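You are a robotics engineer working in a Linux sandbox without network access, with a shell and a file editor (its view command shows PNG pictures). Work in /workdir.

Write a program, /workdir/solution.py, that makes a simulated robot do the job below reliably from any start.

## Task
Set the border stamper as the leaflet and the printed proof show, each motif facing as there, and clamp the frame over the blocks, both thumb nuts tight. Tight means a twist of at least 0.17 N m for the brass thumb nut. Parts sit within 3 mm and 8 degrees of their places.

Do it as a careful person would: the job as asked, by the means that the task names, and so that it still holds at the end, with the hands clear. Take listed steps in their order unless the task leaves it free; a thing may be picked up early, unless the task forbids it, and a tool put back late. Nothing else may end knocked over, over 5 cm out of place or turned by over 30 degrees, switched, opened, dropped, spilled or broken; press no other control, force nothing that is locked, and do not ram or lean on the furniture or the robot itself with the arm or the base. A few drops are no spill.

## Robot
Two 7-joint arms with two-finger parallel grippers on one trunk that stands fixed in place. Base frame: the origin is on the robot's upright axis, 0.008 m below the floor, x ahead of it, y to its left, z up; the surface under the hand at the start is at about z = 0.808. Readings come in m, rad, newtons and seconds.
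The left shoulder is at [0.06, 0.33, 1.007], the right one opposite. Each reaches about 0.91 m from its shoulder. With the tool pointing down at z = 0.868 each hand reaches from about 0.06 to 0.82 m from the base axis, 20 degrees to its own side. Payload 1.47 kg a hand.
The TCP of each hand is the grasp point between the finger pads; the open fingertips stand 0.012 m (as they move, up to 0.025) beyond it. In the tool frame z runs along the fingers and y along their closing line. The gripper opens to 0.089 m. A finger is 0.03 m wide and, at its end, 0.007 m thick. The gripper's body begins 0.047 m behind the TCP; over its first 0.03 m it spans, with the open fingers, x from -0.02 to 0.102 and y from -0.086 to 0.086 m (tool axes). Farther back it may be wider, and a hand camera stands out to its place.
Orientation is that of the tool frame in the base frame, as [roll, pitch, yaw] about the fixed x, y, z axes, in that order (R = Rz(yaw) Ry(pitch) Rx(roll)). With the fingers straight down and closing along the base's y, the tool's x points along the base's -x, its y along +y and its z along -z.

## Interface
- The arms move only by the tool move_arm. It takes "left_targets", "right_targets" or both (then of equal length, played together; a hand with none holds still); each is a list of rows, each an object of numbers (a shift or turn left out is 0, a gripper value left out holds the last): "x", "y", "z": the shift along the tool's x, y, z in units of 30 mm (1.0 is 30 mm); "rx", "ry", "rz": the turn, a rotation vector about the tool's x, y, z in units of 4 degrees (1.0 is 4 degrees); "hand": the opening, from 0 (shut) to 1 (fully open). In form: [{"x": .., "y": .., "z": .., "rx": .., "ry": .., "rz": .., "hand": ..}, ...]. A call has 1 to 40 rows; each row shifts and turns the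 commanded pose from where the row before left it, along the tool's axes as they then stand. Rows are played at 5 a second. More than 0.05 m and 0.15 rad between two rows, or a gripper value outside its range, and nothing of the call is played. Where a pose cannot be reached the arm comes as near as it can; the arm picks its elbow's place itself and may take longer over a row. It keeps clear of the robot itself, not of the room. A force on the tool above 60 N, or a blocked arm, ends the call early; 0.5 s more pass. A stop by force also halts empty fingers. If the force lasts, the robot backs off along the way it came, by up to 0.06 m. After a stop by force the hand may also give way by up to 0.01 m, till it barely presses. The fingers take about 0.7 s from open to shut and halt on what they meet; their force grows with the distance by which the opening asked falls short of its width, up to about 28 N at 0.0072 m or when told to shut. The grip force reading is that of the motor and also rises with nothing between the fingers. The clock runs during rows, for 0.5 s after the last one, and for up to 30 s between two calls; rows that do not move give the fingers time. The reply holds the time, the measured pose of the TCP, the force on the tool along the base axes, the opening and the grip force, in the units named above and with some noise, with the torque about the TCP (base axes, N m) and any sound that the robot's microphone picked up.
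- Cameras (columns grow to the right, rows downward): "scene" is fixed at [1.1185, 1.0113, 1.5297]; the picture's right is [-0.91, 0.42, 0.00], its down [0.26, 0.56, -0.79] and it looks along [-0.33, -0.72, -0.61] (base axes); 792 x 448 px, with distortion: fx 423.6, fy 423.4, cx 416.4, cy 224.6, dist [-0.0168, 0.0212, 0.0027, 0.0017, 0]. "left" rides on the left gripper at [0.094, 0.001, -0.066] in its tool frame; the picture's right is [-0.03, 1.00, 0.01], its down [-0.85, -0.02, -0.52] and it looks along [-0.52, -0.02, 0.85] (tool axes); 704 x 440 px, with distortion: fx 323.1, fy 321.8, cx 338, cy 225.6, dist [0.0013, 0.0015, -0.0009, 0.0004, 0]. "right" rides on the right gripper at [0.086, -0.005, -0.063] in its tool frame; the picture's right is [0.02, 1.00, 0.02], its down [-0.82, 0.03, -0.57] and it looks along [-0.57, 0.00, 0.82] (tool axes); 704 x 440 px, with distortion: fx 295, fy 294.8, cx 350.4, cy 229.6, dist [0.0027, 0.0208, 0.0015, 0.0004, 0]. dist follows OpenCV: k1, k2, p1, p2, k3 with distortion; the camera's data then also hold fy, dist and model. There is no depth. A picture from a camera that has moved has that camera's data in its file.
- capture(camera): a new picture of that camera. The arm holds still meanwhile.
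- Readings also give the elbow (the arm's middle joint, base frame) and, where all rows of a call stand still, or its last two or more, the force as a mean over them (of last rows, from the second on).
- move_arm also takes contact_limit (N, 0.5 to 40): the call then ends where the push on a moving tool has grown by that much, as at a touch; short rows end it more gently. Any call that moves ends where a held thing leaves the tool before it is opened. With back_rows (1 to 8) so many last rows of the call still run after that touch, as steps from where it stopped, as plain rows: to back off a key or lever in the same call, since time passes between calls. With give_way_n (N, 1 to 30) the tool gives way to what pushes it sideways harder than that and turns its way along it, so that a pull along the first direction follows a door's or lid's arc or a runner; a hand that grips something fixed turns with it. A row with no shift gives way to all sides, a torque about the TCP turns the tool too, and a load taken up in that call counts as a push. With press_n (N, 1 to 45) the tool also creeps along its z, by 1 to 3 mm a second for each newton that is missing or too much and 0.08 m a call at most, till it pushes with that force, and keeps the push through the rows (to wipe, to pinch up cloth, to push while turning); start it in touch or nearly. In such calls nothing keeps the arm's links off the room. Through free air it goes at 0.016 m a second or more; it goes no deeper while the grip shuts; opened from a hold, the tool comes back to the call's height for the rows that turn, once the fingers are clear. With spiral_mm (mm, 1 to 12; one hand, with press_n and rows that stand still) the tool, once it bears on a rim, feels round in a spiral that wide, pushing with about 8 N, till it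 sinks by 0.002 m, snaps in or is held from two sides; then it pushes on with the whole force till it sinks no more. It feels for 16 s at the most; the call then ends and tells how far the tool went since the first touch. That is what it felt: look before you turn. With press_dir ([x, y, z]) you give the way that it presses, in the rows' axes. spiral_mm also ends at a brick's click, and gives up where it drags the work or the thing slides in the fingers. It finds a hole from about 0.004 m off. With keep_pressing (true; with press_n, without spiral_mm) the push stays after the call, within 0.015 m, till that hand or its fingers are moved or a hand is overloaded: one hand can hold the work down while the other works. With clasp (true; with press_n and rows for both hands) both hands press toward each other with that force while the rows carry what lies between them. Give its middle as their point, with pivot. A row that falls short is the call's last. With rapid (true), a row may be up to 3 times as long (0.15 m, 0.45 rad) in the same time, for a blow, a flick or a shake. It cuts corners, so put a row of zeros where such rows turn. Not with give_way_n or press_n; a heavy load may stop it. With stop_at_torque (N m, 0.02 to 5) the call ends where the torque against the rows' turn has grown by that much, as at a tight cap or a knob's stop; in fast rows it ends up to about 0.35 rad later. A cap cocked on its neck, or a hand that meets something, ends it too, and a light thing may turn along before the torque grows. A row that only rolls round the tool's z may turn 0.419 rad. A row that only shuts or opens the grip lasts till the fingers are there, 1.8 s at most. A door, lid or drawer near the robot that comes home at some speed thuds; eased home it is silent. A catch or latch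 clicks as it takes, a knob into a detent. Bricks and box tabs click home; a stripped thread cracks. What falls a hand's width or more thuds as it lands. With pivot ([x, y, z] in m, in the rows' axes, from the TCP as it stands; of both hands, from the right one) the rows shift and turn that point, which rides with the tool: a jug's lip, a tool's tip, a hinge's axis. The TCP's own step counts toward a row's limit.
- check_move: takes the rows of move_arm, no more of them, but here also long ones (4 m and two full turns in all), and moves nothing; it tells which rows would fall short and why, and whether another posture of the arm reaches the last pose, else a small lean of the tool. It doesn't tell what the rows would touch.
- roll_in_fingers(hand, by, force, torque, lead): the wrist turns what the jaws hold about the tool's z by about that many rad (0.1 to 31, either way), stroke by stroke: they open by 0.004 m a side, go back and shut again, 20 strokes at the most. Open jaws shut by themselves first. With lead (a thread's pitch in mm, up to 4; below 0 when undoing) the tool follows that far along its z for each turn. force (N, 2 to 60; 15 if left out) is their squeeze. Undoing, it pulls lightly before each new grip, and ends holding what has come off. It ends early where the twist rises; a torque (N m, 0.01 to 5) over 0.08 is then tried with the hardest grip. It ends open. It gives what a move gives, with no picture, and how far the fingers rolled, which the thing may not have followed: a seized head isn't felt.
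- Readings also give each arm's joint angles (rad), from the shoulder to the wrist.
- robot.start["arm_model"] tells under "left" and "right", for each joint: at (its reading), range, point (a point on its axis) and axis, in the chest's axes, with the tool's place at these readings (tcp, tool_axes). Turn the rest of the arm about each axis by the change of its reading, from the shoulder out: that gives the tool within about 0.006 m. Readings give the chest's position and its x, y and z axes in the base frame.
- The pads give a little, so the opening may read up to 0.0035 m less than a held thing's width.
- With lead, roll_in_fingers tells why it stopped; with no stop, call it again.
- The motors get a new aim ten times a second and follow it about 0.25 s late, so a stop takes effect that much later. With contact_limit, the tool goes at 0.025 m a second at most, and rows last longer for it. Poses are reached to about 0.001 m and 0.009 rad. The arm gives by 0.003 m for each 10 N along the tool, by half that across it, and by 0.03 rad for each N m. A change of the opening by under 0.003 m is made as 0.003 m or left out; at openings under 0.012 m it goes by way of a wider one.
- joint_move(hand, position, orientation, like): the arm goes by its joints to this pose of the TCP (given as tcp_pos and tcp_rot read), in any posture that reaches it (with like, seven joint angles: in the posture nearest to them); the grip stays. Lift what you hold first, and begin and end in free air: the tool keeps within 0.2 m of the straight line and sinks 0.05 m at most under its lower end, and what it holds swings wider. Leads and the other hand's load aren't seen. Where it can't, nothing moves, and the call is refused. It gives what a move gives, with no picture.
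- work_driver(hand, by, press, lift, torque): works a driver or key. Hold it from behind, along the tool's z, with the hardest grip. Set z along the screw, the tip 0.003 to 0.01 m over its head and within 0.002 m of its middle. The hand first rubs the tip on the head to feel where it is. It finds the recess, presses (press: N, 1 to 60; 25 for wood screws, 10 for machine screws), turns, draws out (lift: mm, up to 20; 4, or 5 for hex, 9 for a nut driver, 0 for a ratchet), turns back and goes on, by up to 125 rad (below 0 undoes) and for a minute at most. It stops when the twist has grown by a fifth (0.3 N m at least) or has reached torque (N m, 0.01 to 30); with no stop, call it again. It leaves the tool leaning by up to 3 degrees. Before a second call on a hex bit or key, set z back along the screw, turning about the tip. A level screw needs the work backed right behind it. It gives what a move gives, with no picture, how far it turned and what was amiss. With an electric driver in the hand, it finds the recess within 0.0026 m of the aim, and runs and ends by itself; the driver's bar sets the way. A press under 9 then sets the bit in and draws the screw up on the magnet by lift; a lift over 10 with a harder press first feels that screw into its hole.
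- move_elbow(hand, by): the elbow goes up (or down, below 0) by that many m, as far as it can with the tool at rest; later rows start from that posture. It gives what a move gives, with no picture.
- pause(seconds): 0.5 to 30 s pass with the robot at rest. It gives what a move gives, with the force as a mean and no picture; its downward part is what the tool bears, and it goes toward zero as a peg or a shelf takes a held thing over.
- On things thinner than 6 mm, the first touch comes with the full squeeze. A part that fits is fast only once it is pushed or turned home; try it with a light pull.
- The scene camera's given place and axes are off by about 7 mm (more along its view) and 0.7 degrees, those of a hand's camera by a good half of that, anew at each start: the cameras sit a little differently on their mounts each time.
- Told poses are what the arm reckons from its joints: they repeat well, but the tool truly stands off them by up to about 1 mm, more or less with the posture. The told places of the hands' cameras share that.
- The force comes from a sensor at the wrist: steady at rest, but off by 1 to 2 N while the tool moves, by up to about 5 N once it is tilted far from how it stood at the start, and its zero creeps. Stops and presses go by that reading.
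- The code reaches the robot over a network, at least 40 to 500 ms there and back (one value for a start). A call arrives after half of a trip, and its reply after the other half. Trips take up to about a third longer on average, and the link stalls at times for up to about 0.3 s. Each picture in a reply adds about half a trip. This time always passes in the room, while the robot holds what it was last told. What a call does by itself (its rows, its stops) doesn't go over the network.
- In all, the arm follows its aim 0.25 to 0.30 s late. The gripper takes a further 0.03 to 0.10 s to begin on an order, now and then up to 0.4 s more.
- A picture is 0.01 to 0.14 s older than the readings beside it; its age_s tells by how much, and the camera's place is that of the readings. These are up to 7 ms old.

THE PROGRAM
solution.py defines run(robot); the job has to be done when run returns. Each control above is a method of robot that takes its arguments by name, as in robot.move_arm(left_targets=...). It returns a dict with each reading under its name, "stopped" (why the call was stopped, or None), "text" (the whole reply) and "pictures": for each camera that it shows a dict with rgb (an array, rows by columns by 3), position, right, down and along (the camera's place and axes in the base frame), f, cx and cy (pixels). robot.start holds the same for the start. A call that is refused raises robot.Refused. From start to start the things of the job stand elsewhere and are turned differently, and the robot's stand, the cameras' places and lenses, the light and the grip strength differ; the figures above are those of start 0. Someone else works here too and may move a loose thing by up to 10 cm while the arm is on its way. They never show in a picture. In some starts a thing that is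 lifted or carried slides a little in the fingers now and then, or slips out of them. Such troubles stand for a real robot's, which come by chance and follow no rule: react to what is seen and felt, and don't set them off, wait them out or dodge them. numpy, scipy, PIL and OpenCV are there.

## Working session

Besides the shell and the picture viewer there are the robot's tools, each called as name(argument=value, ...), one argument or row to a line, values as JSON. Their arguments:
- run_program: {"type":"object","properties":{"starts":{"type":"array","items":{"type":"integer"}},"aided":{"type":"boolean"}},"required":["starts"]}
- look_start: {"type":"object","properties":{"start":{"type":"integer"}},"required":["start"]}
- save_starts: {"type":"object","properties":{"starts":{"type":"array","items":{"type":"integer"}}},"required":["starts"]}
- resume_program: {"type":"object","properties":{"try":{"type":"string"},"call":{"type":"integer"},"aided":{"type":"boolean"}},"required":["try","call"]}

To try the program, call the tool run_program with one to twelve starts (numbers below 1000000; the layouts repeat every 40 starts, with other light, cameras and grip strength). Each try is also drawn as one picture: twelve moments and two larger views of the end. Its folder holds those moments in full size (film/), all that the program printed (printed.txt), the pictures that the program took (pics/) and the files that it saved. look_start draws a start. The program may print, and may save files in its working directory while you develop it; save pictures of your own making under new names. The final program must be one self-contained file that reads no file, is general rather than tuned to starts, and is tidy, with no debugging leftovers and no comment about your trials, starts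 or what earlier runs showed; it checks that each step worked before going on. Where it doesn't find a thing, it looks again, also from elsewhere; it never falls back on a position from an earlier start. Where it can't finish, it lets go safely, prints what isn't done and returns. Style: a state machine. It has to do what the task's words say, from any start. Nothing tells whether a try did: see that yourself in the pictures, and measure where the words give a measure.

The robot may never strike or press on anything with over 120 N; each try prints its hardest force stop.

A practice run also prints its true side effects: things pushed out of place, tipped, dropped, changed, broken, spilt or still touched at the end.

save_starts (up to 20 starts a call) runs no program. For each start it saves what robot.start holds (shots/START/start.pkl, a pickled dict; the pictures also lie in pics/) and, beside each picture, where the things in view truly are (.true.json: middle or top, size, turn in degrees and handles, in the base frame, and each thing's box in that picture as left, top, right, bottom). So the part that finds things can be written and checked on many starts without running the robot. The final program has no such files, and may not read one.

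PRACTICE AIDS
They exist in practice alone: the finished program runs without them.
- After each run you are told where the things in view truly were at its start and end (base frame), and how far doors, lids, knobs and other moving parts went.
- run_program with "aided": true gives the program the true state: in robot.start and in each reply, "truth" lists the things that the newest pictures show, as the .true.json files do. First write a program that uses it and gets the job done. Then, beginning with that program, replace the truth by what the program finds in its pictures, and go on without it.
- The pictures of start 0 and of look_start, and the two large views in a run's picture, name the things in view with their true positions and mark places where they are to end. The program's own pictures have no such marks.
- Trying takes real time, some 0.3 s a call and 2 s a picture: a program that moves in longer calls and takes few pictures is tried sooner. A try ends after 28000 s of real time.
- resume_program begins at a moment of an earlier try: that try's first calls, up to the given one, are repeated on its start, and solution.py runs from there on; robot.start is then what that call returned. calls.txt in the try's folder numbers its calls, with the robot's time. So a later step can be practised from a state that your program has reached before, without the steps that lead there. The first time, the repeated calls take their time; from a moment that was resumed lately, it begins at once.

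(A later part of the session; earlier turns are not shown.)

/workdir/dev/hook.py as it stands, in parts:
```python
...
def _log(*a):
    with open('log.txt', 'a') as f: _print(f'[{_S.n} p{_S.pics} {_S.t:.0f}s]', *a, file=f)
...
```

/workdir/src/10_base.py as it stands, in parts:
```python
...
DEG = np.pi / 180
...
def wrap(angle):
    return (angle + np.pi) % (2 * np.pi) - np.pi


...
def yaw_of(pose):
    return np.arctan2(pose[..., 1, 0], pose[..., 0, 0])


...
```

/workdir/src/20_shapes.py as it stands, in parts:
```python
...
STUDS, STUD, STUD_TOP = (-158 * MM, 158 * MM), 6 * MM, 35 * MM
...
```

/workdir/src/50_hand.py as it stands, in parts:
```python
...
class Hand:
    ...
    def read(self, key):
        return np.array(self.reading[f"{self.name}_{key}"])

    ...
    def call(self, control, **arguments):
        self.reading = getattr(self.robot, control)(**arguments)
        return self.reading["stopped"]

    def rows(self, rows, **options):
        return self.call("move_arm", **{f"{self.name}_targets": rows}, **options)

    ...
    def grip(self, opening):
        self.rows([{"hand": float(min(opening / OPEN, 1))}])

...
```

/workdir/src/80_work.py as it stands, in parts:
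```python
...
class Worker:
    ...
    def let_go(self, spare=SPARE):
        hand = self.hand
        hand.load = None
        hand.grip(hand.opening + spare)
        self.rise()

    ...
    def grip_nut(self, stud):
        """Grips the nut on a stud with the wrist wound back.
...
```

```bash
cd /workdir && sed -n 60,520p src/80_work*
```

```text
        self.note_parts(self.look_round(centre, fineness), centre, 0.3 if fineness == WIDE else 0.08)

    def measure_bed(self, views, spread):
        """Corrects the bed's pose by views of it and of all that is mounted on it; tells whether they show it."""
        bench, hand = self.bench, self.hand
        hiders = bench.lying_boxes() + (placed(hand.load.boxes, hand.pose) if hand.load else [])
        bed = locate(bench.stamper, bench.bed.pose, views, spread, hiders)
        if bed.fit > FAINT_FIT:
            bench.bed = bed
        return bed is bench.bed

    def find_again(self, shape, near):
        """The stamper or the frame, wherever it has come to lie: round a point, or else near one of the boards."""
        bench, found = self.bench, []
        point = flat_pose((*near[:2], bench.home[2, 3]), yaw_of(bench.home))
        for centre in (point, bench.at(0, -0.08), bench.at(0.3, -0.07), point @ shift(0.12), point @ shift(-0.12)):
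            views = self.look_round(place_of(centre))
            for top in (24 * MM, 8 * MM, 45 * MM):
                found.append(find_long(shape, views, lifted(centre, top), 0.6, 0.55, leeway(4, 5, 2, 1)))
                if found[-1].fit > GOOD_FIT:
                    return found[-1]
        if best(found).fit < LEAST_FIT:
            raise Setback(f"the {shape.kind} is not in sight")
        return best(found)

    def refind_bed(self):
        """Measures the bed anew, and searches for it unless it lies flat near where it was."""
        bench = self.bench
        views = self.look_round(bench.bed.middle)
        bench.bed.pose = self.planner.resting_bed(bench.bed.pose)
        self.measure_bed(views, leeway(6, 0, 0, 2))
        pocket_apart = [self.planner.resting_bed(bench.bed.pose @ shift(x)) for x in POCKETS[2:-2]]
        bed = best(fitted(bench.stamper, pose, views, BED_PLAY, bench.lying_boxes()) for pose in pocket_apart)
        bench.bed = bed if bed.fit > GOOD_FIT else best([bed, self.find_again(bench.stamper, bed.middle)])

    def measure_stowed_frame(self):
        """Finds just where the frame lies on its rests; once it is in the hand, its ends are out of sight."""
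        frame = self.bench.frame
        resting = at_height(levelled(frame.pose), self.bench.home[2, 3] + REST_TOP)
        self.bench.frame = locate(frame.shape, resting, self.look_round(frame.middle), leeway(3, 0, 0, 1))
        if self.bench.frame.fit < LEAST_FIT:
            raise Setback("the frame is not on its rests")

    def inspect(self, keys):
        """Checks from several sides that mounted parts sit in their places; those that do not count as loose again."""
        bench = self.bench
        middle = np.mean([bench.on_bed(key).middle for key in keys], 0)
        views = self.look_round(middle, CLOSE if keys[0] in STUDS else MEDIUM)
        self.measure_bed(views, BED_PLAY)
        amiss = []
        for key in keys:
            seat, part = bench.on_bed(key).pose, bench.mounted.pop(key)
            hiders, spread = bench.stamper_boxes(), leeway(1, 3, 1, 0.3) if key == "frame" else leeway(1.5, 2, 3, 3)
            seen = locate(part.shape, seat, views, spread, hiders)
            square = at_height(seat, seen.pose[2, 3]) if key in STUDS else seat
            settled = fitted(part.shape, square, views, leeway(1, 0, 0, 2), hiders)
            if sits(seen, seat) or settled.fit > max(seen.fit - 0.02, LEAST_FIT):
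                bench.mounted[key] = Thing(part.kind, inv(bench.bed.pose) @ settled.pose)
            else:
                amiss.append(part.kind)
                if key not in STUDS or seen.fit > LEAST_FIT:
                    bench.remember(seen)
        if amiss:
            raise Setback(f"not in place: {', '.join(amiss)}")

    def confirm(self, thing, view):
        """Corrects a thing's pose by a last look from above, as it may have been moved."""
        hiders = self.bench.hiders(thing.middle, thing)
        if thing.kind == "frame":
            seen = locate(thing.shape, thing.pose, [view], leeway(1.5, 0, 0, 0.5) * ENDS_UNSEEN, hiders)
        else:
            alike = ("diamond", "nut") if thing.kind in ("diamond", "nut") else (thing.kind,)
            spread = leeway(4, 0, 0, 8) if self.bench.stands(thing) else leeway(2, 2, 3, 3)
            seen = best(locate(SHAPES[kind], thing.pose, [view], spread, hiders) for kind in alike)
        if seen.fit < LEAST_FIT or seen.kind != thing.kind:
            raise Setback(f"the {thing.kind} is not where it was")
        if thing.kind == "nut":
            seen.pose = seen.pose @ turn(Z * turn_of(inv(seen.pose) @ thing.pose)[2])
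        thing.pose, thing.fit = self.bench.unsunk(seen), seen.fit

    def carry(self, thing, plan):
        """Picks a thing up and mounts it or puts it down; the plan is asked before and after the last look."""
        transfer = plan()
        for looked in (False, True):
            if not transfer:
                raise Setback(f"there is no way to take the {thing.kind}")
            hand, opening = transfer.hand, transfer.grasp.width + SPARE
            above = lifted(thing.pose @ transfer.grasp.pose, HOVER)
            if not looked or hand is not self.hand or gap(hand.pose, above)[1] > 0.2:
                self.travel(hand, above, opening)
            if not looked:
                self.confirm(thing, hand.look())
                transfer = plan()
        self.close_on(thing, transfer.grasp)
        self.bench.forget(thing)
        self.rise()
        if transfer.place.key is None:
            self.put_down(transfer.place.pose)
        else:
            self.mount(transfer.place.key, inv(self.bench.bed.pose) @ transfer.place.pose)

    def carry_one(self, things, plan, shunned=()):
        """Carries that one of the things for which the plan is best; failing that, sets one upright or makes room."""
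        def effort(thing):
            transfer = way(thing)
            return transfer.cost + 3 * (thing.fit < GOOD_FIT) if transfer else np.inf

        def making_way(part):
            return self.planner.aside(part, self.hand, [*shunned, *elbow_room])

        def planned_or_upright(thing):
            return plan(thing) or thing in bench.loose and not bench.stands(thing) and making_way(thing)

        bench = self.bench
        elbow_room = [Box(box.pose, box.low - 30 * MM, box.high + 30 * MM) for thing in things for box in thing.boxes]
        beside = [part for part in bench.parts_in(elbow_room) if part not in things]
        for choice, way in ((things, planned_or_upright), (beside, making_way)):
            efforts = list(map(effort, choice))
            if np.isfinite(efforts).any():
                thing = self.seen_closely(choice[np.argmin(efforts)])
                self.carry(thing, functools.partial(way, thing))
                return
        raise Setback(f"there is no way to take the {things[0].kind}")

    def seen_closely(self, thing):
        """The thing itself, or what near views show in its place if it is a doubtful or fallen part."""
        if thing.kind == "frame" or thing.fit > GOOD_FIT and self.bench.stands(thing):
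            return thing
        self.scan(thing.middle, CLOSE)
        distances = {part: np.linalg.norm(part.middle - thing.middle)
                     for part in self.bench.loose if part.kind == thing.kind}
        if min(distances.values(), default=np.inf) > 40 * MM:
            raise Setback(f"the {thing.kind} is not where it was")
        return min(distances, key=distances.get)

    def clear(self, parts, shunned, wanted=None):
        """Takes one of the parts out of the shunned boxes, at best into one of the wanted seats."""
        self.carry_one(parts, lambda part: self.planner.aside(part, self.hand, shunned, wanted), shunned)

    def fill(self, key, seat):
        """Mounts a part as the seat shows, unless one must first be moved, off the bed or for a better grasp.

        Tells whether the seat is filled.
        """
        bench = self.bench
        strays = bench.parts_in(bench.over_bed())
        things = [thing for thing in [*bench.loose, bench.frame] if thing and thing.kind == seat.kind]
        if strays:
            self.clear(strays, bench.over_bed())
        elif things:
            goals = self.planner.seats(seat.kind, {key: seat})
            self.carry_one(things, lambda thing: self.planner.transfer(thing, goals, self.hand, stop_tilts=(0,)))
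        else:
            raise Setback(f"a {seat.kind} is missing")
        return key in bench.mounted

    def close_on(self, thing, grasp):
        """Lowers the open fingers round a thing and grips it.

        On a small part the jaws aim only a little under its width, as jaws that snap shut fling a part that slips.
        """
        hand, tool = self.hand, thing.pose @ grasp.pose
        back = unit(Z - tool[2, 1] * tool[:3, 1])
        hand.move(shift(*back * 20 * MM) @ tool, pace=0.015, opening=grasp.width + SPARE)
        hand.settle(shift(*back * 20 * MM) @ tool)
        if hand.feel(tool, force=5, pace=0.004) and gap(hand.pose, tool)[0] > 3.5 * MM:
            raise Setback(f"the fingers met something on their way to the {thing.kind}")
        bite = 20 * MM if thing.kind in ("bed", "frame") else 2.5 * MM
        for given in np.arange(0, grasp.give, 3.5 * MM):
            if not hand.squeezes:
                hand.grip(max(grasp.width - given - bite, 0))
        if not (hand.squeezes and -grasp.give < hand.opening - grasp.width < 2 * MM):
            raise Setback(f"the fingers did not get hold of the {thing.kind}")
        hand.load = Thing(thing.kind, centred(inv(hand.pose) @ thing.pose, grasp.pose))

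    def measure_load(self, view):
        """Finds how the load sits in the fingers, in which it may have slid or swung."""
        hand, shape = self.hand, self.hand.load.shape
        closing, expected = hand.load.pose[1, :3] ** 2, hand.pose @ hand.load.pose
        told = ENDS_UNSEEN if shape.kind == "frame" else 1
        firm = search(shape, expected, [view], told * leeway(1.5))
        firm = fitted(shape, firm, [view], told * leeway(1, 0, 0, 0.3))
        slid = search(shape, expected, [view], told * np.r_[(1 - closing) * 4 * MM, closing * 8 * DEG])
        slid = fitted(shape, slid, [view], told * (leeway(1.5, 1.5, 0.3, 0.3) + np.r_[0, 0, 0, closing * 5 * DEG]))
        seen = slid if slid.fit > firm.fit + 0.06 else firm
        if seen.fit < FAINT_FIT:
            raise Setback(f"the {shape.kind} does not sit in the fingers as it should")
        hand.load.pose = inv(hand.pose) @ seen.pose

    def let_go(self, spare=SPARE):
        hand = self.hand
        hand.load = None
        hand.grip(hand.opening + spare)
        self.rise()

    def free_hand(self, at_once=False):
        """Sets down what the hand may hold, at a free place or at once where it is, and gets clear of it."""
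        hand = self.hand
        hand.call("pause", seconds=1)
        if hand.holds and hand.load.kind != "bed" and not at_once:
            with contextlib.suppress(Setback):
                self.rise()
                self.put_down(self.planner.unloading(hand))
                return
        if hand.holds:
            hand.feel(at_height(hand.pose, self.bench.home[2, 3]), force=10 if hand.load.kind == "bed" else 3)
        self.let_go()

    def put_down(self, pose):
        """Carries the load to a pose, sets it down by touch and lets go."""
        hand, load = self.hand, self.hand.load
        tool = pose @ inv(load.pose)
        self.travel(hand, lifted(tool, HOVER))
        hand.move(lifted(tool, 30 * MM), pace=0.015)
        hand.feel(lifted(tool, -12 * MM))
        hand.check_hold()
        if hand.pose[2, 3] - tool[2, 3] > 12 * MM:
            raise Setback(f"something lies where the {load.kind} was to go")
        thing = Thing(load.kind, hand.pose @ load.pose)
        if thing.kind != "frame" and tilt_of(pose) < 30 * DEG:
            upright = turn(swing(thing.pose[:3, 2], Z)) @ thing.pose
            thing = Thing(load.kind, flat_pose((*thing.middle[:2], self.bench.level(thing.middle)), yaw_of(upright)),
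                          float(tilt_of(pose) < UPRIGHT))
        self.bench.remember(thing)
        self.let_go()

    def mount(self, key, seat):
        """Fits the load into a seat on the bed and lets go; if the bed was dragged along, it is measured anew."""
        hand, kind = self.hand, self.hand.load.kind
        for _ in range(3):
            seated = self.aim(seat)
            if self.press_in(seated) if kind in MOTIFS else self.slip_on(seated, STUD_TOP - seat[2, 3]):
                self.bench.mounted[key] = Thing(kind, seat)
                dragged = np.linalg.norm((place_of(hand.pose) - place_of(seated))[:2]) > 4.5 * MM
                self.let_go()
                if dragged:
                    self.refind_bed()
                return
            hand.move(lifted(hand.pose, 20 * MM), pace=0.005)
        raise Setback(f"the {kind} did not go into its place")

    def aim(self, seat):
        """Holds the load over a seat on the bed and sees both in one picture; gives the tool's pose at the seat.

        The bed's height is left free in the fit, as any error in it would shift the bed along the line of sight.
        """
        hand, bench, height = self.hand, self.bench, self.bench.bed.pose[2, 3]
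        self.travel(hand, bench.bed.pose @ at_height(seat, STUD_TOP + 14 * MM) @ inv(hand.load.pose))
        view = hand.look()
        hand.check_hold()
        self.measure_load(view)
        if not self.measure_bed([view], leeway(2.5, 1.2, 0, 0.7)):
            raise Setback("the bed is not where it was")
        bench.bed.pose = at_height(bench.bed.pose, height)
        return bench.bed.pose @ seat @ inv(hand.load.pose)

    def press_in(self, seated):
        """Lowers a block by touch, and feels for the pocket if it lands on the rim; tells whether it is in."""
        hand = self.hand
        hand.feel(at_height(seated, hand.pose[2, 3]), lifted(seated, 10 * MM))
        hand.feel(lifted(seated, 8 * MM), lifted(seated, -3 * MM), force=2.2, pace=0.0012)
        if MM < hand.pose[2, 3] - seated[2, 3] < 9 * MM:
            hand.feel_round()
        hand.check_hold()
        return hand.pose[2, 3] - seated[2, 3] < 2 * MM

    def slip_on(self, seated, depth):
        """Lowers the load onto the studs by touch, ever farther round the aim; tells whether it is on.

        It is on when it has sunk by most of that depth, or when the thread holds it against a light pull.
        The arm strays a little on each way down, and by much the same each time; the next try allows for that.
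        """
        def height():
            hand.check_hold()
            return hand.pose[2, 3] - seated[2, 3]

        hand, stray, entered = self.hand, np.zeros(6), depth - 1.8 * MM
        along = unit(seated[:3, 0] * (1, 1, 0))
        for x, y in PECKS:
            aimed = shift(*x * along + y * np.cross(Z, along)) @ seated
            tool = nudged(aimed, -stray, np.zeros(3))[0]
            clear = lifted(tool, depth + 3 * MM)
            hand.feel(at_height(hand.pose, clear[2, 3]), clear, lifted(tool, -3 * MM), force=2.2, pace=0.0012)
            if height() < entered:
                hand.feel(at_height(hand.pose, seated[2, 3] - 3 * MM), force=6, pace=0.0015)
            if height() < 0.4 * depth - MM:
                return True
            off = inv(at_height(aimed, hand.pose[2, 3])) @ hand.pose
            stray += 0.6 * np.r_[place_of(off), turn_of(off)]
            hand.feel(at_height(hand.pose, clear[2, 3] + MM), force=4)
            if height() < entered + MM:
                return True
        return False

    def haul(self, goal):
        """Slides the bed to a pose by its near end, and sees where it has come to lie.

        Where the proof board leaves no room for a finger, that end is first drawn off it by its stud.
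        """
        bench = self.bench
        cost, hand, hold = self.planner.hauler(self.planner.haul(bench.bed.pose, goal))
        if not np.isfinite(cost):
            raise Stuck("no hand can slide the bed")
        self.travel(hand, lifted(bench.bed.pose @ hold.pose, HOVER), hold.width + SPARE)
        if not self.measure_bed([hand.look()], leeway(1.5, 0, 0, 0.3)):
            raise Setback("the bed is not where it was")
        roomy = bench.off_proof(bench.bed.pose)
        if gap(bench.bed.pose, roomy)[0] > 2 * MM:
            by_stud = lifted(hold.pose, BED_TOP) @ shift(z=fingertip(hold.width) - fingertip(STUD))
            self.drag(replace(hold, pose=by_stud, width=STUD), [roomy])
        poses = self.planner.haul(bench.bed.pose, goal)
        self.drag(hold, poses[1:])
        self.refind_bed()
        if not np.less(gap(bench.bed.pose, poses[-1]), (12 * MM, 3 * DEG)).all():
            raise Setback("the bed has not come to lie where it should")

    def drag(self, hold, poses):
        """Grips the bed, takes it through the poses and lets go."""
        hand, bed = self.hand, self.bench.bed
        self.close_on(bed, hold)
        stopped = hand.follow(hand.path(poses @ inv(hand.load.pose), HAUL_PACE), contact_limit=25)
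        bed.pose = hand.pose @ hand.load.pose
        hand.check_hold()
        if stopped and gap(bed.pose, poses[-1])[0] > 4 * MM:
            raise Setback(f"the bed did not slide: {stopped}")
        self.let_go()

    def grip_nut(self, stud):
        """Grips the nut on a stud with the wrist wound back.

        The fingers first feel for its top, as they must take enough of its rim and yet stay above the blocks.
        """
        hold = grasp(NUT, NUT_TOP - NUT_RIM_HELD, 0, 0)
        spot = place_of(self.bench.on_bed(stud).pose @ hold.pose)
        hand = max(self.hands, key=lambda one: one.arm.ease(one.arm.plumb(spot)) + 0.3 * (one is self.hand))
        tool = hand.arm.plumb(spot) @ turn(-Z * 1.7)
        self.travel(hand, lifted(tool, 30 * MM), 14 * MM)
        if not hand.feel(lifted(tool, -5 * MM), pace=0.0012):
            raise Setback("the nut is not on its stud")
        tool = at_height(tool, hand.pose[2, 3] - NUT_RIM_HELD)
        self.close_on(Thing("nut", tool @ inv(hold.pose)), hold)
        hand.load = None

    def screw(self, stud):
        """Starts the nut on its thread under a light push, runs it down, and checks that it is tight on the frame.

        The full twist is given in short turns only, since the bed may turn along under it.
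        """
        self.grip_nut(stud)
        hand, rolled, tight = self.hand, 0.0, False
        hand.rows([{"rz": 3.0}] * 16, press_n=4, stop_at_torque=NUT_TORQUE / 2)
        for snug in (0.07, 0.08, 0.12):
            if not tight:
                rolled += hand.roll(2 * NUT_RUN - rolled, NUT_PITCH, torque=snug)[0]
                tight = hand.roll(0.5, NUT_PITCH, force=30, torque=NUT_TORQUE)[1]
        self.let_go(4 * MM)
        self.bench.mounted[stud].pose[2, 3] = NUT_SEAT if tight else NUT_PERCH
        self.refind_bed()
        self.inspect([stud])
        if not tight:
            raise Setback("the nut has not come tight")
        if rolled < 0.7 * NUT_RUN and self.bench.mounted[stud].pose[2, 3] > NUT_SEAT + 2.5 * MM:
            self.grip_nut(stud)
            self.hand.roll(-rolled - np.pi, -NUT_PITCH, force=30)
            raise Setback("the nut has jammed on its thread")


def centred(pose, grasp):
    """The pose in the tool's axes that a thing takes as the jaws square and centre it."""
    point = apply(pose, place_of(grasp))
    return shift(*point * (1, 0, 1)) @ turn(swing((pose @ grasp)[:3, 1], Y)) @ shift(*-point) @ pose


def sits(part, seat):
    """Whether a part, as seen, is in a seat; a nut may be at any height on its stud."""
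    x, y, z = apply(inv(seat), part.middle) - part.shape.middle
    if part.kind == "nut":
        return part.fit > LEAST_FIT and np.hypot(x, y) < 4 * MM and tilt_of(part.pose) < 15 * DEG
    turned = min(gap(part.pose, pose)[1] for pose in like_poses(part.kind, seat))
    return part.fit > FAINT_FIT and max(abs(x), abs(y), z) < 2.6 * MM and turned < 7 * DEG
```

```bash
cd /workdir && cat src/90_job.py && sed -n 130,281p src/50_hand.py
```

```text
# ---------------------------------------------------------------- the job

class State(enum.Enum):
    """Each state is run by the method of Job with its name in small letters, which gives the next state."""
    FIND_BED = enum.auto()
    SURVEY = enum.auto()
    STOW_FRAME = enum.auto()
    READ_PROOF = enum.auto()
    COUNT_PARTS = enum.auto()
    CLEAR_LANE = enum.auto()
    CHECK_LANE = enum.auto()
    PULL_BED = enum.auto()
    SET_BLOCK = enum.auto()
    CHECK_BLOCKS = enum.auto()
    PUT_FRAME = enum.auto()
    PUT_NUT = enum.auto()
    TIGHTEN_NUT = enum.auto()
    RETURN_BED = enum.auto()
    RECOVER = enum.auto()
    WITHDRAW = enum.auto()
    END = enum.auto()


class Job:
    """The state machine.

    The bed's far stud lies out of reach or hard by the leaflet, and the bed is too heavy to carry. So it is slid
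    across the block board for the work, and slid back at the end. What is mounted on it is kept in bench.mounted:
    blocks under the number of their pocket, the frame under its name, nuts under the place of their stud.
    """
    MOST_SETBACKS, MOST_STEPS = 10, 250
    NEAR_FRAME = (State.STOW_FRAME, State.READ_PROOF, State.PULL_BED, State.PUT_FRAME)
    LOOKOUTS = ((0.42, 0.5, 0), (0.58, 0.3, 0), (0.55, 0.1, -0.3))
    SEARCH_GRID = ((0.45, 0.04), (0.26, 0.04), (0.42, -0.16), (0.24, -0.15), (0.56, -0.1), (0.08, -0.14),
                   (0.08, 0.06), (0.36, 0.13))

    def __init__(self, robot):
        self.robot = robot
        self.hands = [Hand(robot, "left"), Hand(robot, "right")]
        self.bench = self.worker = self.planner = None
        self.row, self.work_place, self.tight = [], None, set()
        self.interrupted, self.setbacks = None, collections.Counter()

    def run(self):
        state = State.FIND_BED
        for steps in itertools.count():
            if state is State.END:
                break
            state = self.step(state if steps < self.MOST_STEPS else State.WITHDRAW)
        undone = [what for _, what in self.undone()]
        print("Not done: " + "; ".join(undone) + "." if undone else "The stamper is set and clamped.")

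    def step(self, state):
        """Runs one state. Whatever goes wrong in it, be it a refused call, leads to recovery or to a safe end."""
        try:
            return getattr(self, state.name.lower())()
        except Exception as trouble:
            print(f"{state.name}: {trouble}")
            stage = tuple(self.undone())
            self.setbacks[stage] += 1
            if state is State.WITHDRAW:
                return State.END
            if isinstance(trouble, Stuck) or self.setbacks[stage] > self.MOST_SETBACKS:
                return State.WITHDRAW
            if state in (State.FIND_BED, State.SURVEY):
                return State.FIND_BED
            if state is not State.RECOVER:
                self.interrupted = state
            return State.RECOVER

    def bed_is_at(self, pose):
        return pose is not None and np.less(gap(self.bench.bed.pose, pose), (25 * MM, 8 * DEG)).all()

    def undone(self):
        """What is left to do, in its order: the state that begins on it, and a description."""
        mounted = self.bench.mounted if self.bench else {}
        empty = sum(pocket not in mounted for pocket in range(len(POCKETS)))
        away = self.bench and not self.bed_is_at(self.bench.home)
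        steps = [(not self.row, State.READ_PROOF, "the proof is not read"),
                 (empty, State.SET_BLOCK, f"{empty} blocks are not set"),
                 ("frame" not in mounted, State.CHECK_BLOCKS, "the frame is not on"),
                 (len(self.tight) < 2, State.PUT_NUT, f"{2 - len(self.tight)} of the nuts are not tight"),
                 (away, State.RETURN_BED, "the stamper is not back in its place")]
        return [(state, what) for left, state, what in steps if left]

    def onward(self):
        """The state that takes up what is left to do."""
        if self.row and len(self.tight) < 2 and not self.bed_is_at(self.work_place):
            return State.CLEAR_LANE
        return next((state for state, _ in self.undone()), State.WITHDRAW)

    # ---- finding everything

    def find_bed(self):
        left, right = self.hands
        for pose in (tool_pose((0.4, -0.33, 1.18), yaw_of(right.pose)), right.ready, right.rest):
            right.move(pose, opening=OPEN)
            right.look()    # tells how its camera sits
        left.move(tool_pose((0.4, 0.33, 1.18), yaw_of(left.pose)))
        views = []
        for x, y, heading in self.LOOKOUTS:
            left.move(tool_pose((x, y, 1.2), heading, 0.7), opening=OPEN)
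            views.append(left.look())
        bed = best(find_long(SHAPES["bed"], views[k:] + views[:k], shift(x + 0.07, y, TABLE_HEIGHT + BED_TOP),
                             0.8, 1.0, leeway(5, 8, 0, 1)) for k, (x, y, _) in enumerate(self.LOOKOUTS))
        if bed.fit < LEAST_FIT:
            raise Setback("the bed is not in sight")
        bed.pose = bed.pose @ turn(Z * np.pi * (place_of(bed.pose) @ bed.pose[:3, 1] < 0))
        self.bench = Bench(bed)
        self.worker = Worker(self.hands, self.bench)
        self.planner = self.worker.planner
        return State.SURVEY

    def survey(self):
        bench, worker = self.bench, self.worker
        views = worker.look_round(place_of(bench.at(0, -0.07)))
        bench.frame = find_long(SHAPES["frame"], views, bench.at(0, -0.08, 24 * MM), 0.6, 0.55, leeway(4, 5, 2, 1))
        if bench.frame.fit < LEAST_FIT:
            bench.frame = worker.find_again(SHAPES["frame"], place_of(bench.at(0.1, -0.1)))
        if not worker.measure_bed(views, leeway(4, 5, 0, 1)):
            raise Setback("the bed is not where it seemed to be")
        bench.home = levelled(bench.bed.pose)
        size = np.array([PROOF_LENGTH, PROOF_WIDTH])
        bench.proof, proof_contrast = find_board(views, bench.at(0, -0.12), size - 3 * MM, size + 3 * MM)
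        beside = [view for x in (0.29, 0.47) for view in worker.look_round(place_of(bench.at(x, -0.05)))]
        bench.board, contrast = find_board(beside, bench.at(0.33, -0.07), (0.18, 0.14), (0.28, 0.23))
        if min(contrast, proof_contrast) < 0.25:
            raise Setback("one of the boards is not in sight")
        bench.edge = find_edge(views + beside, bench.home, bench.boards)
        bench.cup = find_cup(worker.look_round(place_of(bench.at(0.56, 0.06, CUP_TOP)), count=1), bench.at(0.56, 0.06))
        worker.note_parts(beside, place_of(bench.at(0.38, -0.07)), 0.5)
        return State.STOW_FRAME

    def stow_frame(self):
        """The frame goes onto its rests, where it covers neither bed nor proof."""
        frame, worker = self.bench.frame, self.worker
        rests = self.planner.rests(frame)
        if not any(np.less(gap(frame.pose, rest.pose), (12 * MM, 4 * DEG)).all() for rest in rests):
            worker.carry(frame, lambda: self.planner.transfer(frame, rests, worker.hand))
        return State.COUNT_PARTS if self.row else State.READ_PROOF

    def read_proof(self):
        proof = self.bench.proof
        for x, count in ((0, 2), (0.04, 3), (-0.04, 3)):
            row = read_proof(self.worker.look_round(apply(proof.pose, (x, -0.02, 0)), count=count), proof)
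            if len(row) == len(POCKETS):
                self.row = row
                return State.COUNT_PARTS
        raise Setback("the proof cannot be read")

    def wanted(self):
        return collections.Counter([kind for kind, _ in self.row] + ["nut", "nut"])

    def count_parts(self):
        """Looks at doubtful parts from near, then all over the table, till every part is known."""
        bench = self.bench
        surplus = bench.stock() - self.wanted()
        doubtful = sorted((part for part in bench.loose if part.kind in surplus), key=lambda part: part.fit)
        looks = [(part.middle, CLOSE) for part in doubtful]
        for spot, fineness in looks + [(place_of(bench.at(x, y)), WIDE) for x, y in self.SEARCH_GRID]:
            if self.wanted() - bench.stock():
                self.worker.scan(spot, fineness)
        return self.onward()

    # ---- bringing the bed within reach

    def unset(self):
        """The blocks that are yet to be set, by the numbers of their pockets and posed in the bed's axes."""
        return {pocket: Thing(kind, flat_pose((POCKETS[pocket], 0, POCKET_FLOOR), quarters * np.pi / 2))
                for pocket, (kind, quarters) in enumerate(self.row) if pocket not in self.bench.mounted}

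    def lane(self):
        """The way that the bed has yet to go."""
        if self.work_place is None:
            self.work_place = self.planner.work_place()
        if self.work_place is None:
            raise Stuck("the bed cannot be brought within reach")
        return self.planner.lane(self.planner.haul(self.bench.bed.pose, self.work_place))

    def in_the_way(self):
        self.bench.weed(self.wanted())
        return self.bench.parts_in(self.bench.over_bed()) or self.bench.parts_in(self.lane())

    def clear_lane(self):
        """Blocks in the bed's way go straight into their pockets if these are within reach; other parts go aside."""
        parts = self.in_the_way()
        if not parts:
            return State.CHECK_LANE
        self.worker.clear(parts, self.lane(), self.unset())
        return State.CLEAR_LANE

    def check_lane(self):
        self.worker.scan(apply(self.work_place, 0.04 * X), WIDE)
        return State.CLEAR_LANE if self.in_the_way() else State.PULL_BED

    def pull_bed(self):
        self.worker.haul(self.work_place)
        return self.onward()

    # ---- the leaflet's steps

    def set_block(self):
        pocket = min(self.unset())
        self.worker.fill(pocket, self.unset()[pocket])
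        return self.onward()

    def check_blocks(self):
        self.worker.inspect(range(len(POCKETS)))
        return State.PUT_FRAME

    def put_frame(self):
        self.worker.measure_stowed_frame()
        if not self.worker.fill("frame", Thing("frame", shift(z=FRAME_SEAT))):
            return State.PUT_FRAME
        self.worker.inspect(["frame"])
        return State.PUT_NUT

    def put_nut(self):
        stud = next(x for x in STUDS if x not in self.tight)
        perched = stud in self.bench.mounted or self.worker.fill(stud, Thing("nut", shift(stud, 0, NUT_PERCH)))
        return State.TIGHTEN_NUT if perched else State.PUT_NUT

    def tighten_nut(self):
        stud = next(x for x in STUDS if x not in self.tight)
        self.worker.screw(stud)
        self.tight.add(stud)
        return self.onward()

    def return_bed(self):
        """Where the nuts have turned the bed out of one hand's range, it is first set straight by the other."""
        bench, planner = self.bench, self.planner
        home = bench.off_proof(bench.home)
        direct = np.isfinite(planner.hauler(planner.haul(bench.bed.pose, home))[0])
        self.worker.haul(home if direct else self.work_place)
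        return self.onward()

    # ---- trouble, and the end

    def recover(self):
        """Frees the hand and finds out anew how things lie round it; a nut that slipped may have stayed on a stud."""
        bench, worker = self.bench, self.worker
        spot = np.r_[place_of(worker.hand.pose)[:2], bench.home[2, 3]]
        worker.free_hand()
        worker.refind_bed()
        if self.interrupted is State.PUT_FRAME:
            bench.mounted.pop("frame", None)
        if self.interrupted in self.NEAR_FRAME and "frame" not in bench.mounted:
            near, bench.frame = bench.frame.middle if bench.frame else spot, None
            bench.frame = worker.find_again(SHAPES["frame"], near)
        for stud in sorted(set(STUDS) - self.tight, reverse=True) if "frame" in bench.mounted else ():
            bench.mounted.setdefault(stud, Thing("nut", shift(stud, 0, NUT_PERCH)))
            with contextlib.suppress(Setback):
                worker.inspect([stud])
        worker.scan(spot, WIDE)
        return State.STOW_FRAME if bench.frame else State.COUNT_PARTS

    def withdraw(self):
        if self.worker:
            self.worker.free_hand(at_once=True)
            self.worker.travel(self.worker.hand, self.worker.hand.rest)
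        return State.END


def run(robot):
    Job(robot).run()

    def read(self, key):
        return np.array(self.reading[f"{self.name}_{key}"])

    @property
    def pose(self):
        return shift(*self.read("tcp_pos")) @ turn(Rotation.from_euler("xyz", self.read("tcp_rot")).as_rotvec())

    @property
    def opening(self):
        return float(self.read("grip_width"))

    @property
    def twisted(self):
        """Whether the shoulder has wound far off the posture that Arm reckons with."""
        return abs(self.read("joint angles")[0] - self.arm.posture(self.pose)[0][0]) > 1.3

    def untwist(self):
        self.call("joint_move", hand=self.name, position=place_of(self.ready).tolist(),
                  orientation=Rotation.from_matrix(self.ready[:3, :3]).as_euler("xyz").tolist(),
                  like=self.arm.posture(self.ready)[0].tolist())

    def raise_elbow(self):
        """Left to itself, the elbow sags sideways from move to move, till the forearm meets tall things."""
        side = unit(np.cross(Z, self.arm.posture(self.pose)[1]))
        if abs((self.read("elbow") - self.arm.shoulder) @ side) > 0.06:
            with contextlib.suppress(self.robot.Refused):
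                self.call("move_elbow", hand=self.name, by=0.2)

    def call(self, control, **arguments):
        self.reading = getattr(self.robot, control)(**arguments)
        return self.reading["stopped"]

    def rows(self, rows, **options):
        return self.call("move_arm", **{f"{self.name}_targets": rows}, **options)

    def follow(self, poses, opening=None, **options):
        """Runs through closely spaced poses; gives the reason if it was stopped."""
        rows = []
        for before, after in zip([self.pose] + poses, poses):
            step = inv(before) @ after
            values = np.r_[place_of(step) / 0.03, turn_of(step) / (4 * DEG)]
            rows.append(dict(zip(("x", "y", "z", "rx", "ry", "rz"), map(float, values))))
        if opening is not None:
            rows[0]["hand"] = float(min(opening / OPEN, 1))
        for first in range(0, len(rows), 40):
            stopped = self.rows(rows[first:first + 40], **options)
            if stopped:
                return stopped
        return None

    def way(self, start, goal, pace=0.04, roll=None):
        """Poses from start to goal, turning the way round that the wrist's range allows."""
        lean = swing(start[:3, 2], goal[:3, 2])
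        twist = turn_of(inv(turn(lean) @ start) @ goal)[2]
        rolls = self.arm.posture(np.array([start, goal]))[0][:, 6]
        wanted = self.arm.sense * (rolls[1] - (rolls[0] if roll is None else roll))
        twist = wanted + wrap(twist - wanted)
        travel = place_of(goal) - place_of(start)
        count = int(np.ceil(max(np.linalg.norm(travel) / pace, np.hypot(np.linalg.norm(lean), twist) / 0.14, 1)))
        rotation = shift(*-place_of(start)) @ start
        return [shift(*place_of(start) + s * travel) @ turn(s * lean) @ rotation @ turn(s * twist * Z)
                for s in np.arange(1, count + 1) / count]

    def path(self, goals, pace):
        poses = self.way(self.pose, goals[0], pace, self.read("joint angles")[6])
        return poses + [pose for start, goal in zip(goals, goals[1:]) for pose in self.way(start, goal, pace)]

    def move(self, *goals, pace=0.04, opening=None, **options):
        """Goes through free air by straight legs."""
        stopped = self.follow(self.path(goals, pace), opening, **options)
        if not stopped and 0.012 < gap(self.pose, goals[-1])[0] < 0.04:
            stopped = self.follow(self.path(goals[-1:], 0.005), contact_limit=5)
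        distance, angle = gap(self.pose, goals[-1])
        if stopped:
            raise Setback(stopped)
        if distance > 0.012 or angle > 0.08:
            raise Shortfall(f"the {self.name} hand did not arrive")
        self.raise_elbow()

    def settle(self, goal):
        """Corrects what is left of a move's error."""
        for _ in range(4):
            distance, angle = gap(self.pose, goal)
            sideways = gap(at_height(self.pose, goal[2, 3]), goal)[0]
            if sideways < 0.7 * MM and distance < 2 * MM and angle < 0.012:
                return
            self.move(goal, pace=0.01)

    def feel(self, *goals, force=3.0, pace=0.003):
        """Goes slowly by straight legs; tells whether it touched something on the way."""
        return bool(self.follow(self.path(goals, pace), contact_limit=force))

    def feel_round(self):
        """Presses down in a spiral till the load sinks into a hole."""
        self.rows([{}] * 3, press_n=8, spiral_mm=3, press_dir=(-self.pose[2, :3]).tolist())

    def grip(self, opening):
        self.rows([{"hand": float(min(opening / OPEN, 1))}])

    def roll(self, by, lead, force=15, **options):
        """Turns what is between the fingers; gives how far they rolled and whether the twist stopped them.

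        The hand creeps up or down as it rolls, so it is brought back to the thread's height now and then.
        """
        rolled, stopped, height = 0.0, None, self.pose[2, 3]
        for _ in range(int(abs(by) / 6) + 1):
            if stopped or rolled > abs(by) - 0.2:
                break
            stroke = float(np.sign(by) * min(abs(by) - rolled, 10))
            stopped = self.call("roll_in_fingers", hand=self.name, by=stroke, force=force, lead=lead / MM, **options)
            if stopped and "torque" not in stopped:
                raise Setback(stopped)
            rolled += abs(self.reading["fingers rolled"])
            on_thread = at_height(self.pose, height - lead * rolled / (2 * np.pi))
            if gap(self.pose, on_thread)[0] > MM:
                self.feel(on_thread)
        return rolled, bool(stopped)

    @property
    def squeezes(self):
        return self.read("gripper_force") > 6

    @property
    def holds(self):
        return self.load is not None and self.squeezes

    def check_hold(self):
        if not self.holds:
            raise Setback(f"the {self.load.kind} has slipped out of the fingers")

    def boxes(self, opening=None):
        """Hand and load, in the tool's axes; with an opening, also the hand as it will be then."""
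        later = hand_boxes(opening) if opening else []
        return hand_boxes(self.opening) + later + (self.load.boxes if self.load else [])

    def look(self):
        self.call("pause", seconds=0.5)
        picture = self.robot.capture(camera=self.name)["pictures"][self.name]
        if self.opening > OPEN - 0.6 * MM and len(self.finger_pictures) < 4:
            self._calibrate(picture)
        return View(picture, self.pose @ self.mount, placed(finger_boxes(self.opening), self.pose))

    def _calibrate(self, picture):
        """Finds how the camera truly sits, by the open fingers in the mean of several pictures."""
        self.finger_pictures.append(picture)
        mean = dict(picture, rgb=np.mean([other["rgb"] for other in self.finger_pictures], 0))
        views, fingers = [View(mean, self.told_mount)], finger_shape(self.opening)
        rough = search(fingers, np.eye(4), views, leeway(5, 5), sigmas=(6, 4, 3, 2, 1.4, 1, 0, 0))
        self.mount = inv(refine(fingers, rough, views, leeway(3, 3, 0.25, 0.25))) @ self.told_mount
```

```bash
cd /workdir && cat dev/x3.py dev/build.py; ls runs | tail -15; tail -40 runs/056*/log.txt | cut -c1-260
```

```text
def _experiment(j):
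    w = j.worker
    _wrap(Hand, 'grip', lambda h, r, o: _log('grip', o, h.opening, h.read('gripper_force'), h.read('contact_force'), _show(h.pose)))
    for stud in STUDS:
        try: w.grip_nut(stud)
        except Setback as e:
            _log('FAILED'); h = w.hand; h.look()
            h.rows([{}] * 6, give_way_n=2); _log('gave', h.opening, h.read('gripper_force'), h.read('contact_force'), _show(h.pose))
        h = w.hand
        h.grip(0); h.call('pause', seconds=1); t0 = h.read('wrist_torque')[2]; y0 = yaw_of(h.pose); out = []
        for k in range(14):
            h.rows([{'rz': -0.25 if k < 8 else -1.5}, {}, {}])
            out.append('%.0f:%.3f' % (wrap(yaw_of(h.pose) - y0) / DEG, h.read('wrist_torque')[2] - t0))
        _log('TORQUE', *out)
        w.let_go()
"""build.py [final] | [until=STATE] [resume=DIR:CALL] [extra=FILE]"""
import glob,sys,pickle
s=''.join(open(f).read() for f in sorted(glob.glob('/workdir/src/*.py')))
A=dict(a.split('=') for a in sys.argv[1:] if '=' in a)
if 'final' not in sys.argv:
    s+=open('/workdir/dev/hook.py').read()
    if 'until' in A: s+=f"_UNTIL={A['until']!r}\n"
    if 'resume' in A:
        d,n=A['resume'].split(':');s+=f"_RESUME={pickle.load(open(f'/workdir/runs/{d}/snap.pkl','rb'))[int(n)]!r}\n"
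        s+=f"_START={pickle.load(open(f'/workdir/runs/{d}/start.pkl','rb'))!r}\n"
    if 'extra' in A: s+=open('/workdir/dev/'+A['extra']).read()
compile(s,'solution.py','exec');open('/workdir/solution.py','w').write(s);print(len(s.splitlines()),'lines')
050_start66
050_start67
051_start60
052_start61
053_start60
053_start61
053_start80
053_start81
053_start83
053_start85
053_start87
053_start88
054_start87
055_start87
056_start87
[3 p0 1367s]     feel True [-0.  -1.3  7.4] -0.31 [0.7 0.  1.3]
[5 p0 1371s]     feel False [-0.   0.3  0.3] 0.21 [1.5 0.3 0.9]
[6 p0 1372s] grip 0.022500000000000003 0.026 18.9 [1.2 0.4 0.8] (676.2 23.2 867.6 y70.7 t179.8)
[6 p0 1372s]   held nut 26.0 18.9 (-0.3 -0.0 35.0 y0.0 t180.0)
[7 p0 1374s] grip 0 0.026 27.2 [1.1 0.2 0.6] (676.3 23.2 867.6 y70.7 t179.8)
[22 p0 1396s] TORQUE 1:-0.170 2:-0.160 3:-0.130 4:-0.160 5:-0.120 6:-0.110 7:-0.110 8:-0.110 14:0.000 20:0.000 26:0.010 32:-0.010 38:-0.020 44:-0.040
[23 p0 1397s] grip 0.038 0.038 0.1 [0.7 0.4 0.8] (676.3 23.5 866.6 y115.2 t179.7)
[26 p0 1403s]   elbow left [0.154, 0.2429, 1.2761] None
[27 p0 1408s]     feel True [ 0.7  1.2 12.4] 0.15 [0.9 0.3 1.1]
[29 p0 1412s]     feel False [-0.1 -0.1 -0.6] -0.36 [0.7 0.5 0.6]
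[30 p0 1414s] grip 0.022500000000000003 0.0256 17.1 [3.4 0.3 0.5] (380.3 -88.2 866.3 y45.1 t179.8)
[30 p0 1414s]   held nut 25.6 17.1 (-0.2 -0.0 33.7 y0.0 t180.0)
[31 p0 1415s] grip 0 0.0256 26.8 [1.5 0.4 1.1] (379.9 -88.0 866.3 y45.0 t179.8)
[46 p0 1437s] TORQUE 1:-0.210 2:-0.210 3:-0.160 4:-0.160 5:-0.140 6:-0.180 7:-0.120 8:-0.110 14:-0.040 20:-0.020 26:0.030 32:0.020 38:0.020 44:0.010
[47 p0 1438s] grip 0.0376 0.0376 0.1 [0.7 0.  0.5] (380.1 -88.6 866.4 y88.9 t180.0)
```

```bash
cd /workdir && grep -a "RETURN_BED\|roll" runs/053_start87/log.txt | cut -c1-260 | tail -30; grep -a "roll" runs/053_start87/calls.txt | cut -c1-300 | tail; cat dev/hook.py | cut -c1-220
```

```text
[325 p58 912s]   roll None 10.001 z 0.8701 
[326 p58 954s]   roll None 10.001 z 0.8694 
[327 p58 1004s]   roll None 10.001 z 0.8675 
[328 p58 1031s]   roll the twist at the wrist rose to the torque asked for 4.136 z 0.8673 7]|chest position: [-0.0001, -0.0, 1.0069]|chest axes: [[1.0, 0.0, 0.0], [0.0, 1.0, 0.0], [0.0, 0.0, 1.0]]|fingers rolled: 4.136|strokes: 4|stopped: the twist at the wris
[330 p58 1044s]   roll the twist at the wrist rose to the torque asked for 0.017 z 0.8661 7]|chest position: [-0.0001, -0.0, 1.0069]|chest axes: [[1.0, 0.0, 0.0], [0.0, 1.0, 0.0], [0.0, 0.0, 1.0]]|fingers rolled: 0.017|strokes: 2|stopped: the twist at the wris
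[370 p66 1180s]   roll None 10.001 z 0.8702 
[371 p66 1219s]   roll None 10.001 z 0.8695 
[373 p66 1269s]   roll None 10.001 z 0.8671 
[374 p66 1296s]   roll the twist at the wrist rose to the torque asked for 3.578 z 0.8666 7]|chest position: [-0.0001, -0.0, 1.0069]|chest axes: [[1.0, 0.0, 0.0], [0.0, 1.0, 0.0], [0.0, 0.0, 1.0]]|fingers rolled: 3.578|strokes: 4|stopped: the twist at the wris
[375 p66 1308s]   roll the twist at the wrist rose to the torque asked for 0.017 z 0.8666 7]|chest position: [-0.0001, -0.0, 1.0069]|chest axes: [[1.0, 0.0, 0.0], [0.0, 1.0, 0.0], [0.0, 0.0, 1.0]]|fingers rolled: 0.017|strokes: 2|stopped: the twist at the wris
[396 p72 1354s] RETURN_BED cpu 236
325 911.6 s roll_in_fingers
326 953.6 s roll_in_fingers
327 1004.5 s roll_in_fingers
328 1030.7 s roll_in_fingers
330 1043.9 s roll_in_fingers
370 1180.1 s roll_in_fingers
371 1219.1 s roll_in_fingers
373 1269.4 s roll_in_fingers
374 1295.7 s roll_in_fingers
375 1308.2 s roll_in_fingers


# ======== practice log
import pickle, time, traceback
np.set_printoptions(precision=1, suppress=True, linewidth=200)
_KIND = {'green leaf block':'leaf','blue flower block':'flower','yellow diamond block':'diamond','red heart block':'heart','brass thumb nut':'nut','stamper bed':'bed','clamp frame':'frame','proof board':'proof','block bo
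_H = {'bed': .035, 'frame': .008, 'nut': .0145}
class _Spy:
    def __init__(s, r): s.r = r; s.start = r.start; s.Refused = r.Refused; s.n = 0; s.truth = []; s.t = 0; s.pics = 0
    def __getattr__(s, k):
        def f(**a):
            s.n += 1
            o = getattr(s.r, k)(**a)
            s.t = o.get('time', s.t)
            if 'left_joint angles' in o:
                with open('joints.txt', 'a') as f: _print(s.n, *[x for h in ('left', 'right') for x in list(o[h + '_joint angles']) + list(o[h + '_tcp_pos'])], file=f)
            for l in o.get('text', '').split(chr(10)):
                if 'leant' in l or 'sound' in l or 'thud' in l: _log('  NOTE', l[:150])
            if k == 'move_elbow': _log('  elbow', a['hand'], o[a['hand'] + '_elbow'], o['stopped'])
            if k == 'capture': s.truth = o.get('truth') or []; s.pics += 1
            if k == 'roll_in_fingers': _log('  roll', o['stopped'], o.get('fingers rolled'), 'z', o[a['hand'] + '_tcp_pos'][2], o['text'][-200:].replace(chr(10), '|') if o['stopped'] else '')
            elif 'press_n' in a: _log('  press', str(o['stopped'])[30:80], [o[h + '_tcp_pos'][2] for h in ('left', 'right')])
            elif o.get('stopped') and 'contact_limit' not in a: _log('  STOP', o['stopped'])
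            return o
        return f
_print = print
def _log(*a):
    with open('log.txt', 'a') as f: _print(f'[{_S.n} p{_S.pics} {_S.t:.0f}s]', *a, file=f)
import sys
def print(*a): _log('!!', *a, '' if isinstance(sys.exc_info()[1], (Setback, Stuck, type(None))) else 'CRASH ' + traceback.format_exc().replace(chr(10), '|')[-700:]); _print(f'[{_S.n}]', str(a[0])[:110])
def _show(P): return f"({P[0,3]*1e3:.1f} {P[1,3]*1e3:.1f} {P[2,3]*1e3:.1f} y{yaw_of(P)/DEG:.1f} t{tilt_of(P)/DEG:.1f})"
def _err(kind, pose):
    c = apply(pose, Z * _H.get(kind, .023) / 2)
    T = [t for t in _S.truth if _KIND.get(t['name']) == kind]
    if not T: return ''
    t = min(T, key=lambda t: np.linalg.norm(t['centre'] - c)); m = 360 / SYMMETRY.get(kind, 2)
    return f"err{(c - t['centre']) * 1e3} y{(yaw_of(pose) / DEG - t['yaw'] + m / 2) % m - m / 2:.1f} t{t['tilt']}"
def _wrap(cls, name, after):
    f = getattr(cls, name)
    def g(self, *a, **k):
        r = f(self, *a, **k); after(self, r, *a, **k); return r
    setattr(cls, name, g)
def _rel(w, P): return _show(inv(w.bench.home) @ P)
_wrap(Worker, 'confirm', lambda w, r, t, v: _log('  confirm', w.hand.name, t.kind, _rel(w, t.pose), f'{t.fit:.2f}', _err(t.kind, t.pose)))
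_wrap(Worker, 'measure_bed', lambda w, r, *a: _log('  bed', r, _rel(w, w.bench.bed.pose), f'{w.bench.bed.fit:.2f}', _err('bed', w.bench.bed.pose)))
_wrap(Worker, 'measure_load', lambda w, r, v: _log('  load', _show(w.hand.load.pose), _err(w.hand.load.kind, w.hand.pose @ w.hand.load.pose)))
for _m in ('press_in', 'slip_on'): _wrap(Worker, _m, lambda w, r, seated, *a: _log('  FIT', r, w.hand.name, w.hand.load.kind, 'tool off', place_of(inv(seated) @ w.hand.pose) * 1e3, 'lean', round(180 - tilt_of(w.hand.pose
_wrap(Hand, 'untwist', lambda h, r: _log('  UNTWIST', h.name, h.read('joint angles')))
Job.MOST_SETBACKS = 4
_wrap(Worker, 'let_go', lambda w, r, *a: w.hand.read('gripper_force') > 1 and _log('  EMPTYFORCE', w.hand.read('gripper_force')))
_wrap(Worker, 'close_on', lambda w, r, t, g: _log('  held', t.kind, f'{w.hand.opening*1e3:.1f}', w.hand.read('gripper_force'), _show(w.hand.load.pose)))
_wrap(Worker, 'put_down', lambda w, r, p: _log('  put', _rel(w, p)))
_wrap(Worker, 'note_parts', lambda w, r, *a: _log('  parts', *[f'{p.kind}{_rel(w, p.pose)}{p.fit:.2f}' for p in w.bench.loose]))
_wrap(Hand, 'feel', lambda h, r, *a, **k: _log('    feel', r, (place_of(h.pose) - place_of(a[-1])) * 1e3, f'{yaw_of(inv(a[-1]) @ h.pose) / DEG:.2f}', h.read('contact_force')))
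_wrap(Planner, 'work_place', lambda p, r: _log('  place', r is not None and _rel(p, r), 'board', _rel(p, p.bench.board.pose), 'cup', p.bench.cup is not None and apply(inv(p.bench.home), p.bench.cup) * 1e3))
_move = Hand.move
def _moved(h, *goals, **k):
    try: _move(h, *goals, **k)
    except Setback:
        _log('  SHORT', h.name, _show(h.pose), 'goal', _show(goals[-1]), 'n', len(goals), 'joints', h.read('joint angles').tolist(), 'elbow', h.read('elbow') * 1e3, [l for l in h.reading['text'].split(chr(10)) if not l.s
Hand.move = _moved
_sits = sits
def sits(part, seat):
    r = _sits(part, seat); _log('  sits', r, part.kind, _show(inv(seat) @ part.pose), f'{part.fit:.2f}', _err(part.kind, part.pose)); return r
_LOOKS = []
def _looked(h, v):
    _LOOKS.append(dict(n=_S.n, hand=h.name, pose=h.pose, mount=h.mount, opening=h.opening, truth=_S.truth, load=h.load and (h.load.kind, h.load.pose.copy())))
    pickle.dump(_LOOKS, open('looks.pkl', 'wb'))
_wrap(Hand, 'look', _looked)
def _plain(o):
    if isinstance(o, (Thing, Box, Bench)): return ('@' + type(o).__name__, {k: _plain(v) for k, v in vars(o).items()})
    if isinstance(o, list): return [_plain(v) for v in o]
    if type(o) is dict: return {k: _plain(v) for k, v in o.items()}
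    return o
def _rich(o):
    if isinstance(o, tuple) and len(o) == 2 and isinstance(o[0], str) and o[0][0] == '@':
        x = object.__new__(globals()[o[0][1:]]); vars(x).update(_rich(o[1])); return x
    if isinstance(o, list): return [_rich(v) for v in o]
    if type(o) is dict: return {k: _rich(v) for k, v in o.items()}
    return o
_step = Job.step; _SNAP = {}
def _logged(j, state):
    _log(state.name, f'cpu {time.process_time():.0f}')
    if j.bench:
        _SNAP[_S.n] = pickle.dumps(_plain(dict(state=state.name, bench=j.bench, active=j.hands.index(j.worker.hand), mounts=[h.mount for h in j.hands], loads=[h.load for h in j.hands],
            job={k: v for k, v in vars(j).items() if k not in ('find_bed', 'robot', 'hands', 'bench', 'worker', 'planner', 'interrupted', 'setbacks')})))
        pickle.dump(_SNAP, open('snap.pkl', 'wb'))
    if state.name == globals().get('_UNTIL'): return State.END
    return _step(j, state)
Job.step = _logged
def run(robot):
    global _S
    _S = _Spy(robot)
    if '_START' in globals():
        _S.start = dict(_S.pause(seconds=0.5), **_START)
    else:
        _st = dict(arm_model=robot.start['arm_model'], pictures={h: {k: np.array(v).tolist() for k, v in p.items() if k != 'rgb'} for h, p in robot.start['pictures'].items()})
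        globals()['_START'] = _st
    pickle.dump(globals()['_START'], open('start.pkl', 'wb'))
    j = Job(_S)
    try:
        if '_RESUME' in globals():
            d = _rich(pickle.loads(_RESUME)); vars(j).update(d['job']); j.bench = d['bench']; j.worker = Worker(j.hands, j.bench); j.planner = j.worker.planner
            j.worker.hand = j.hands[d['active']]
            for h, m, l in zip(j.hands, d['mounts'], d['loads']): h.mount, h.load, h.finger_pictures = m, l, h.finger_pictures * 4
            j.find_bed = lambda: State[d['state']]
            if '_experiment' in globals(): return _experiment(j)
        j.run()
    except Exception as e: _log(traceback.format_exc()); _print('CRASH', repr(e)[:150], [f.name for f in traceback.extract_tb(e.__traceback__)][-4:])
    _log('end', f'cpu {time.process_time():.0f}')
```

```bash
cd /workdir && cat > dev/x4.py <<'E'
def _experiment(j):
    w = j.worker
    for stud in STUDS:
        w.grip_nut(stud)
        h = w.hand
        h.grip(0); h.call('pause', seconds=1); t0 = h.read('wrist_torque')[2]; y0 = yaw_of(h.pose); out = []
        for k in range(20):
            h.rows([{'rz': 0.25 if k < 6 else 0.5}, {}, {}])
            out.append('%.0f:%.3f' % (wrap(yaw_of(h.pose) - y0) / DEG, h.read('wrist_torque')[2] - t0))
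        _log('TORQUE', *out)
        w.let_go()
E
python dev/build.py resume=053_start87:396 extra=x4.py
```

```text
2384 lines
```

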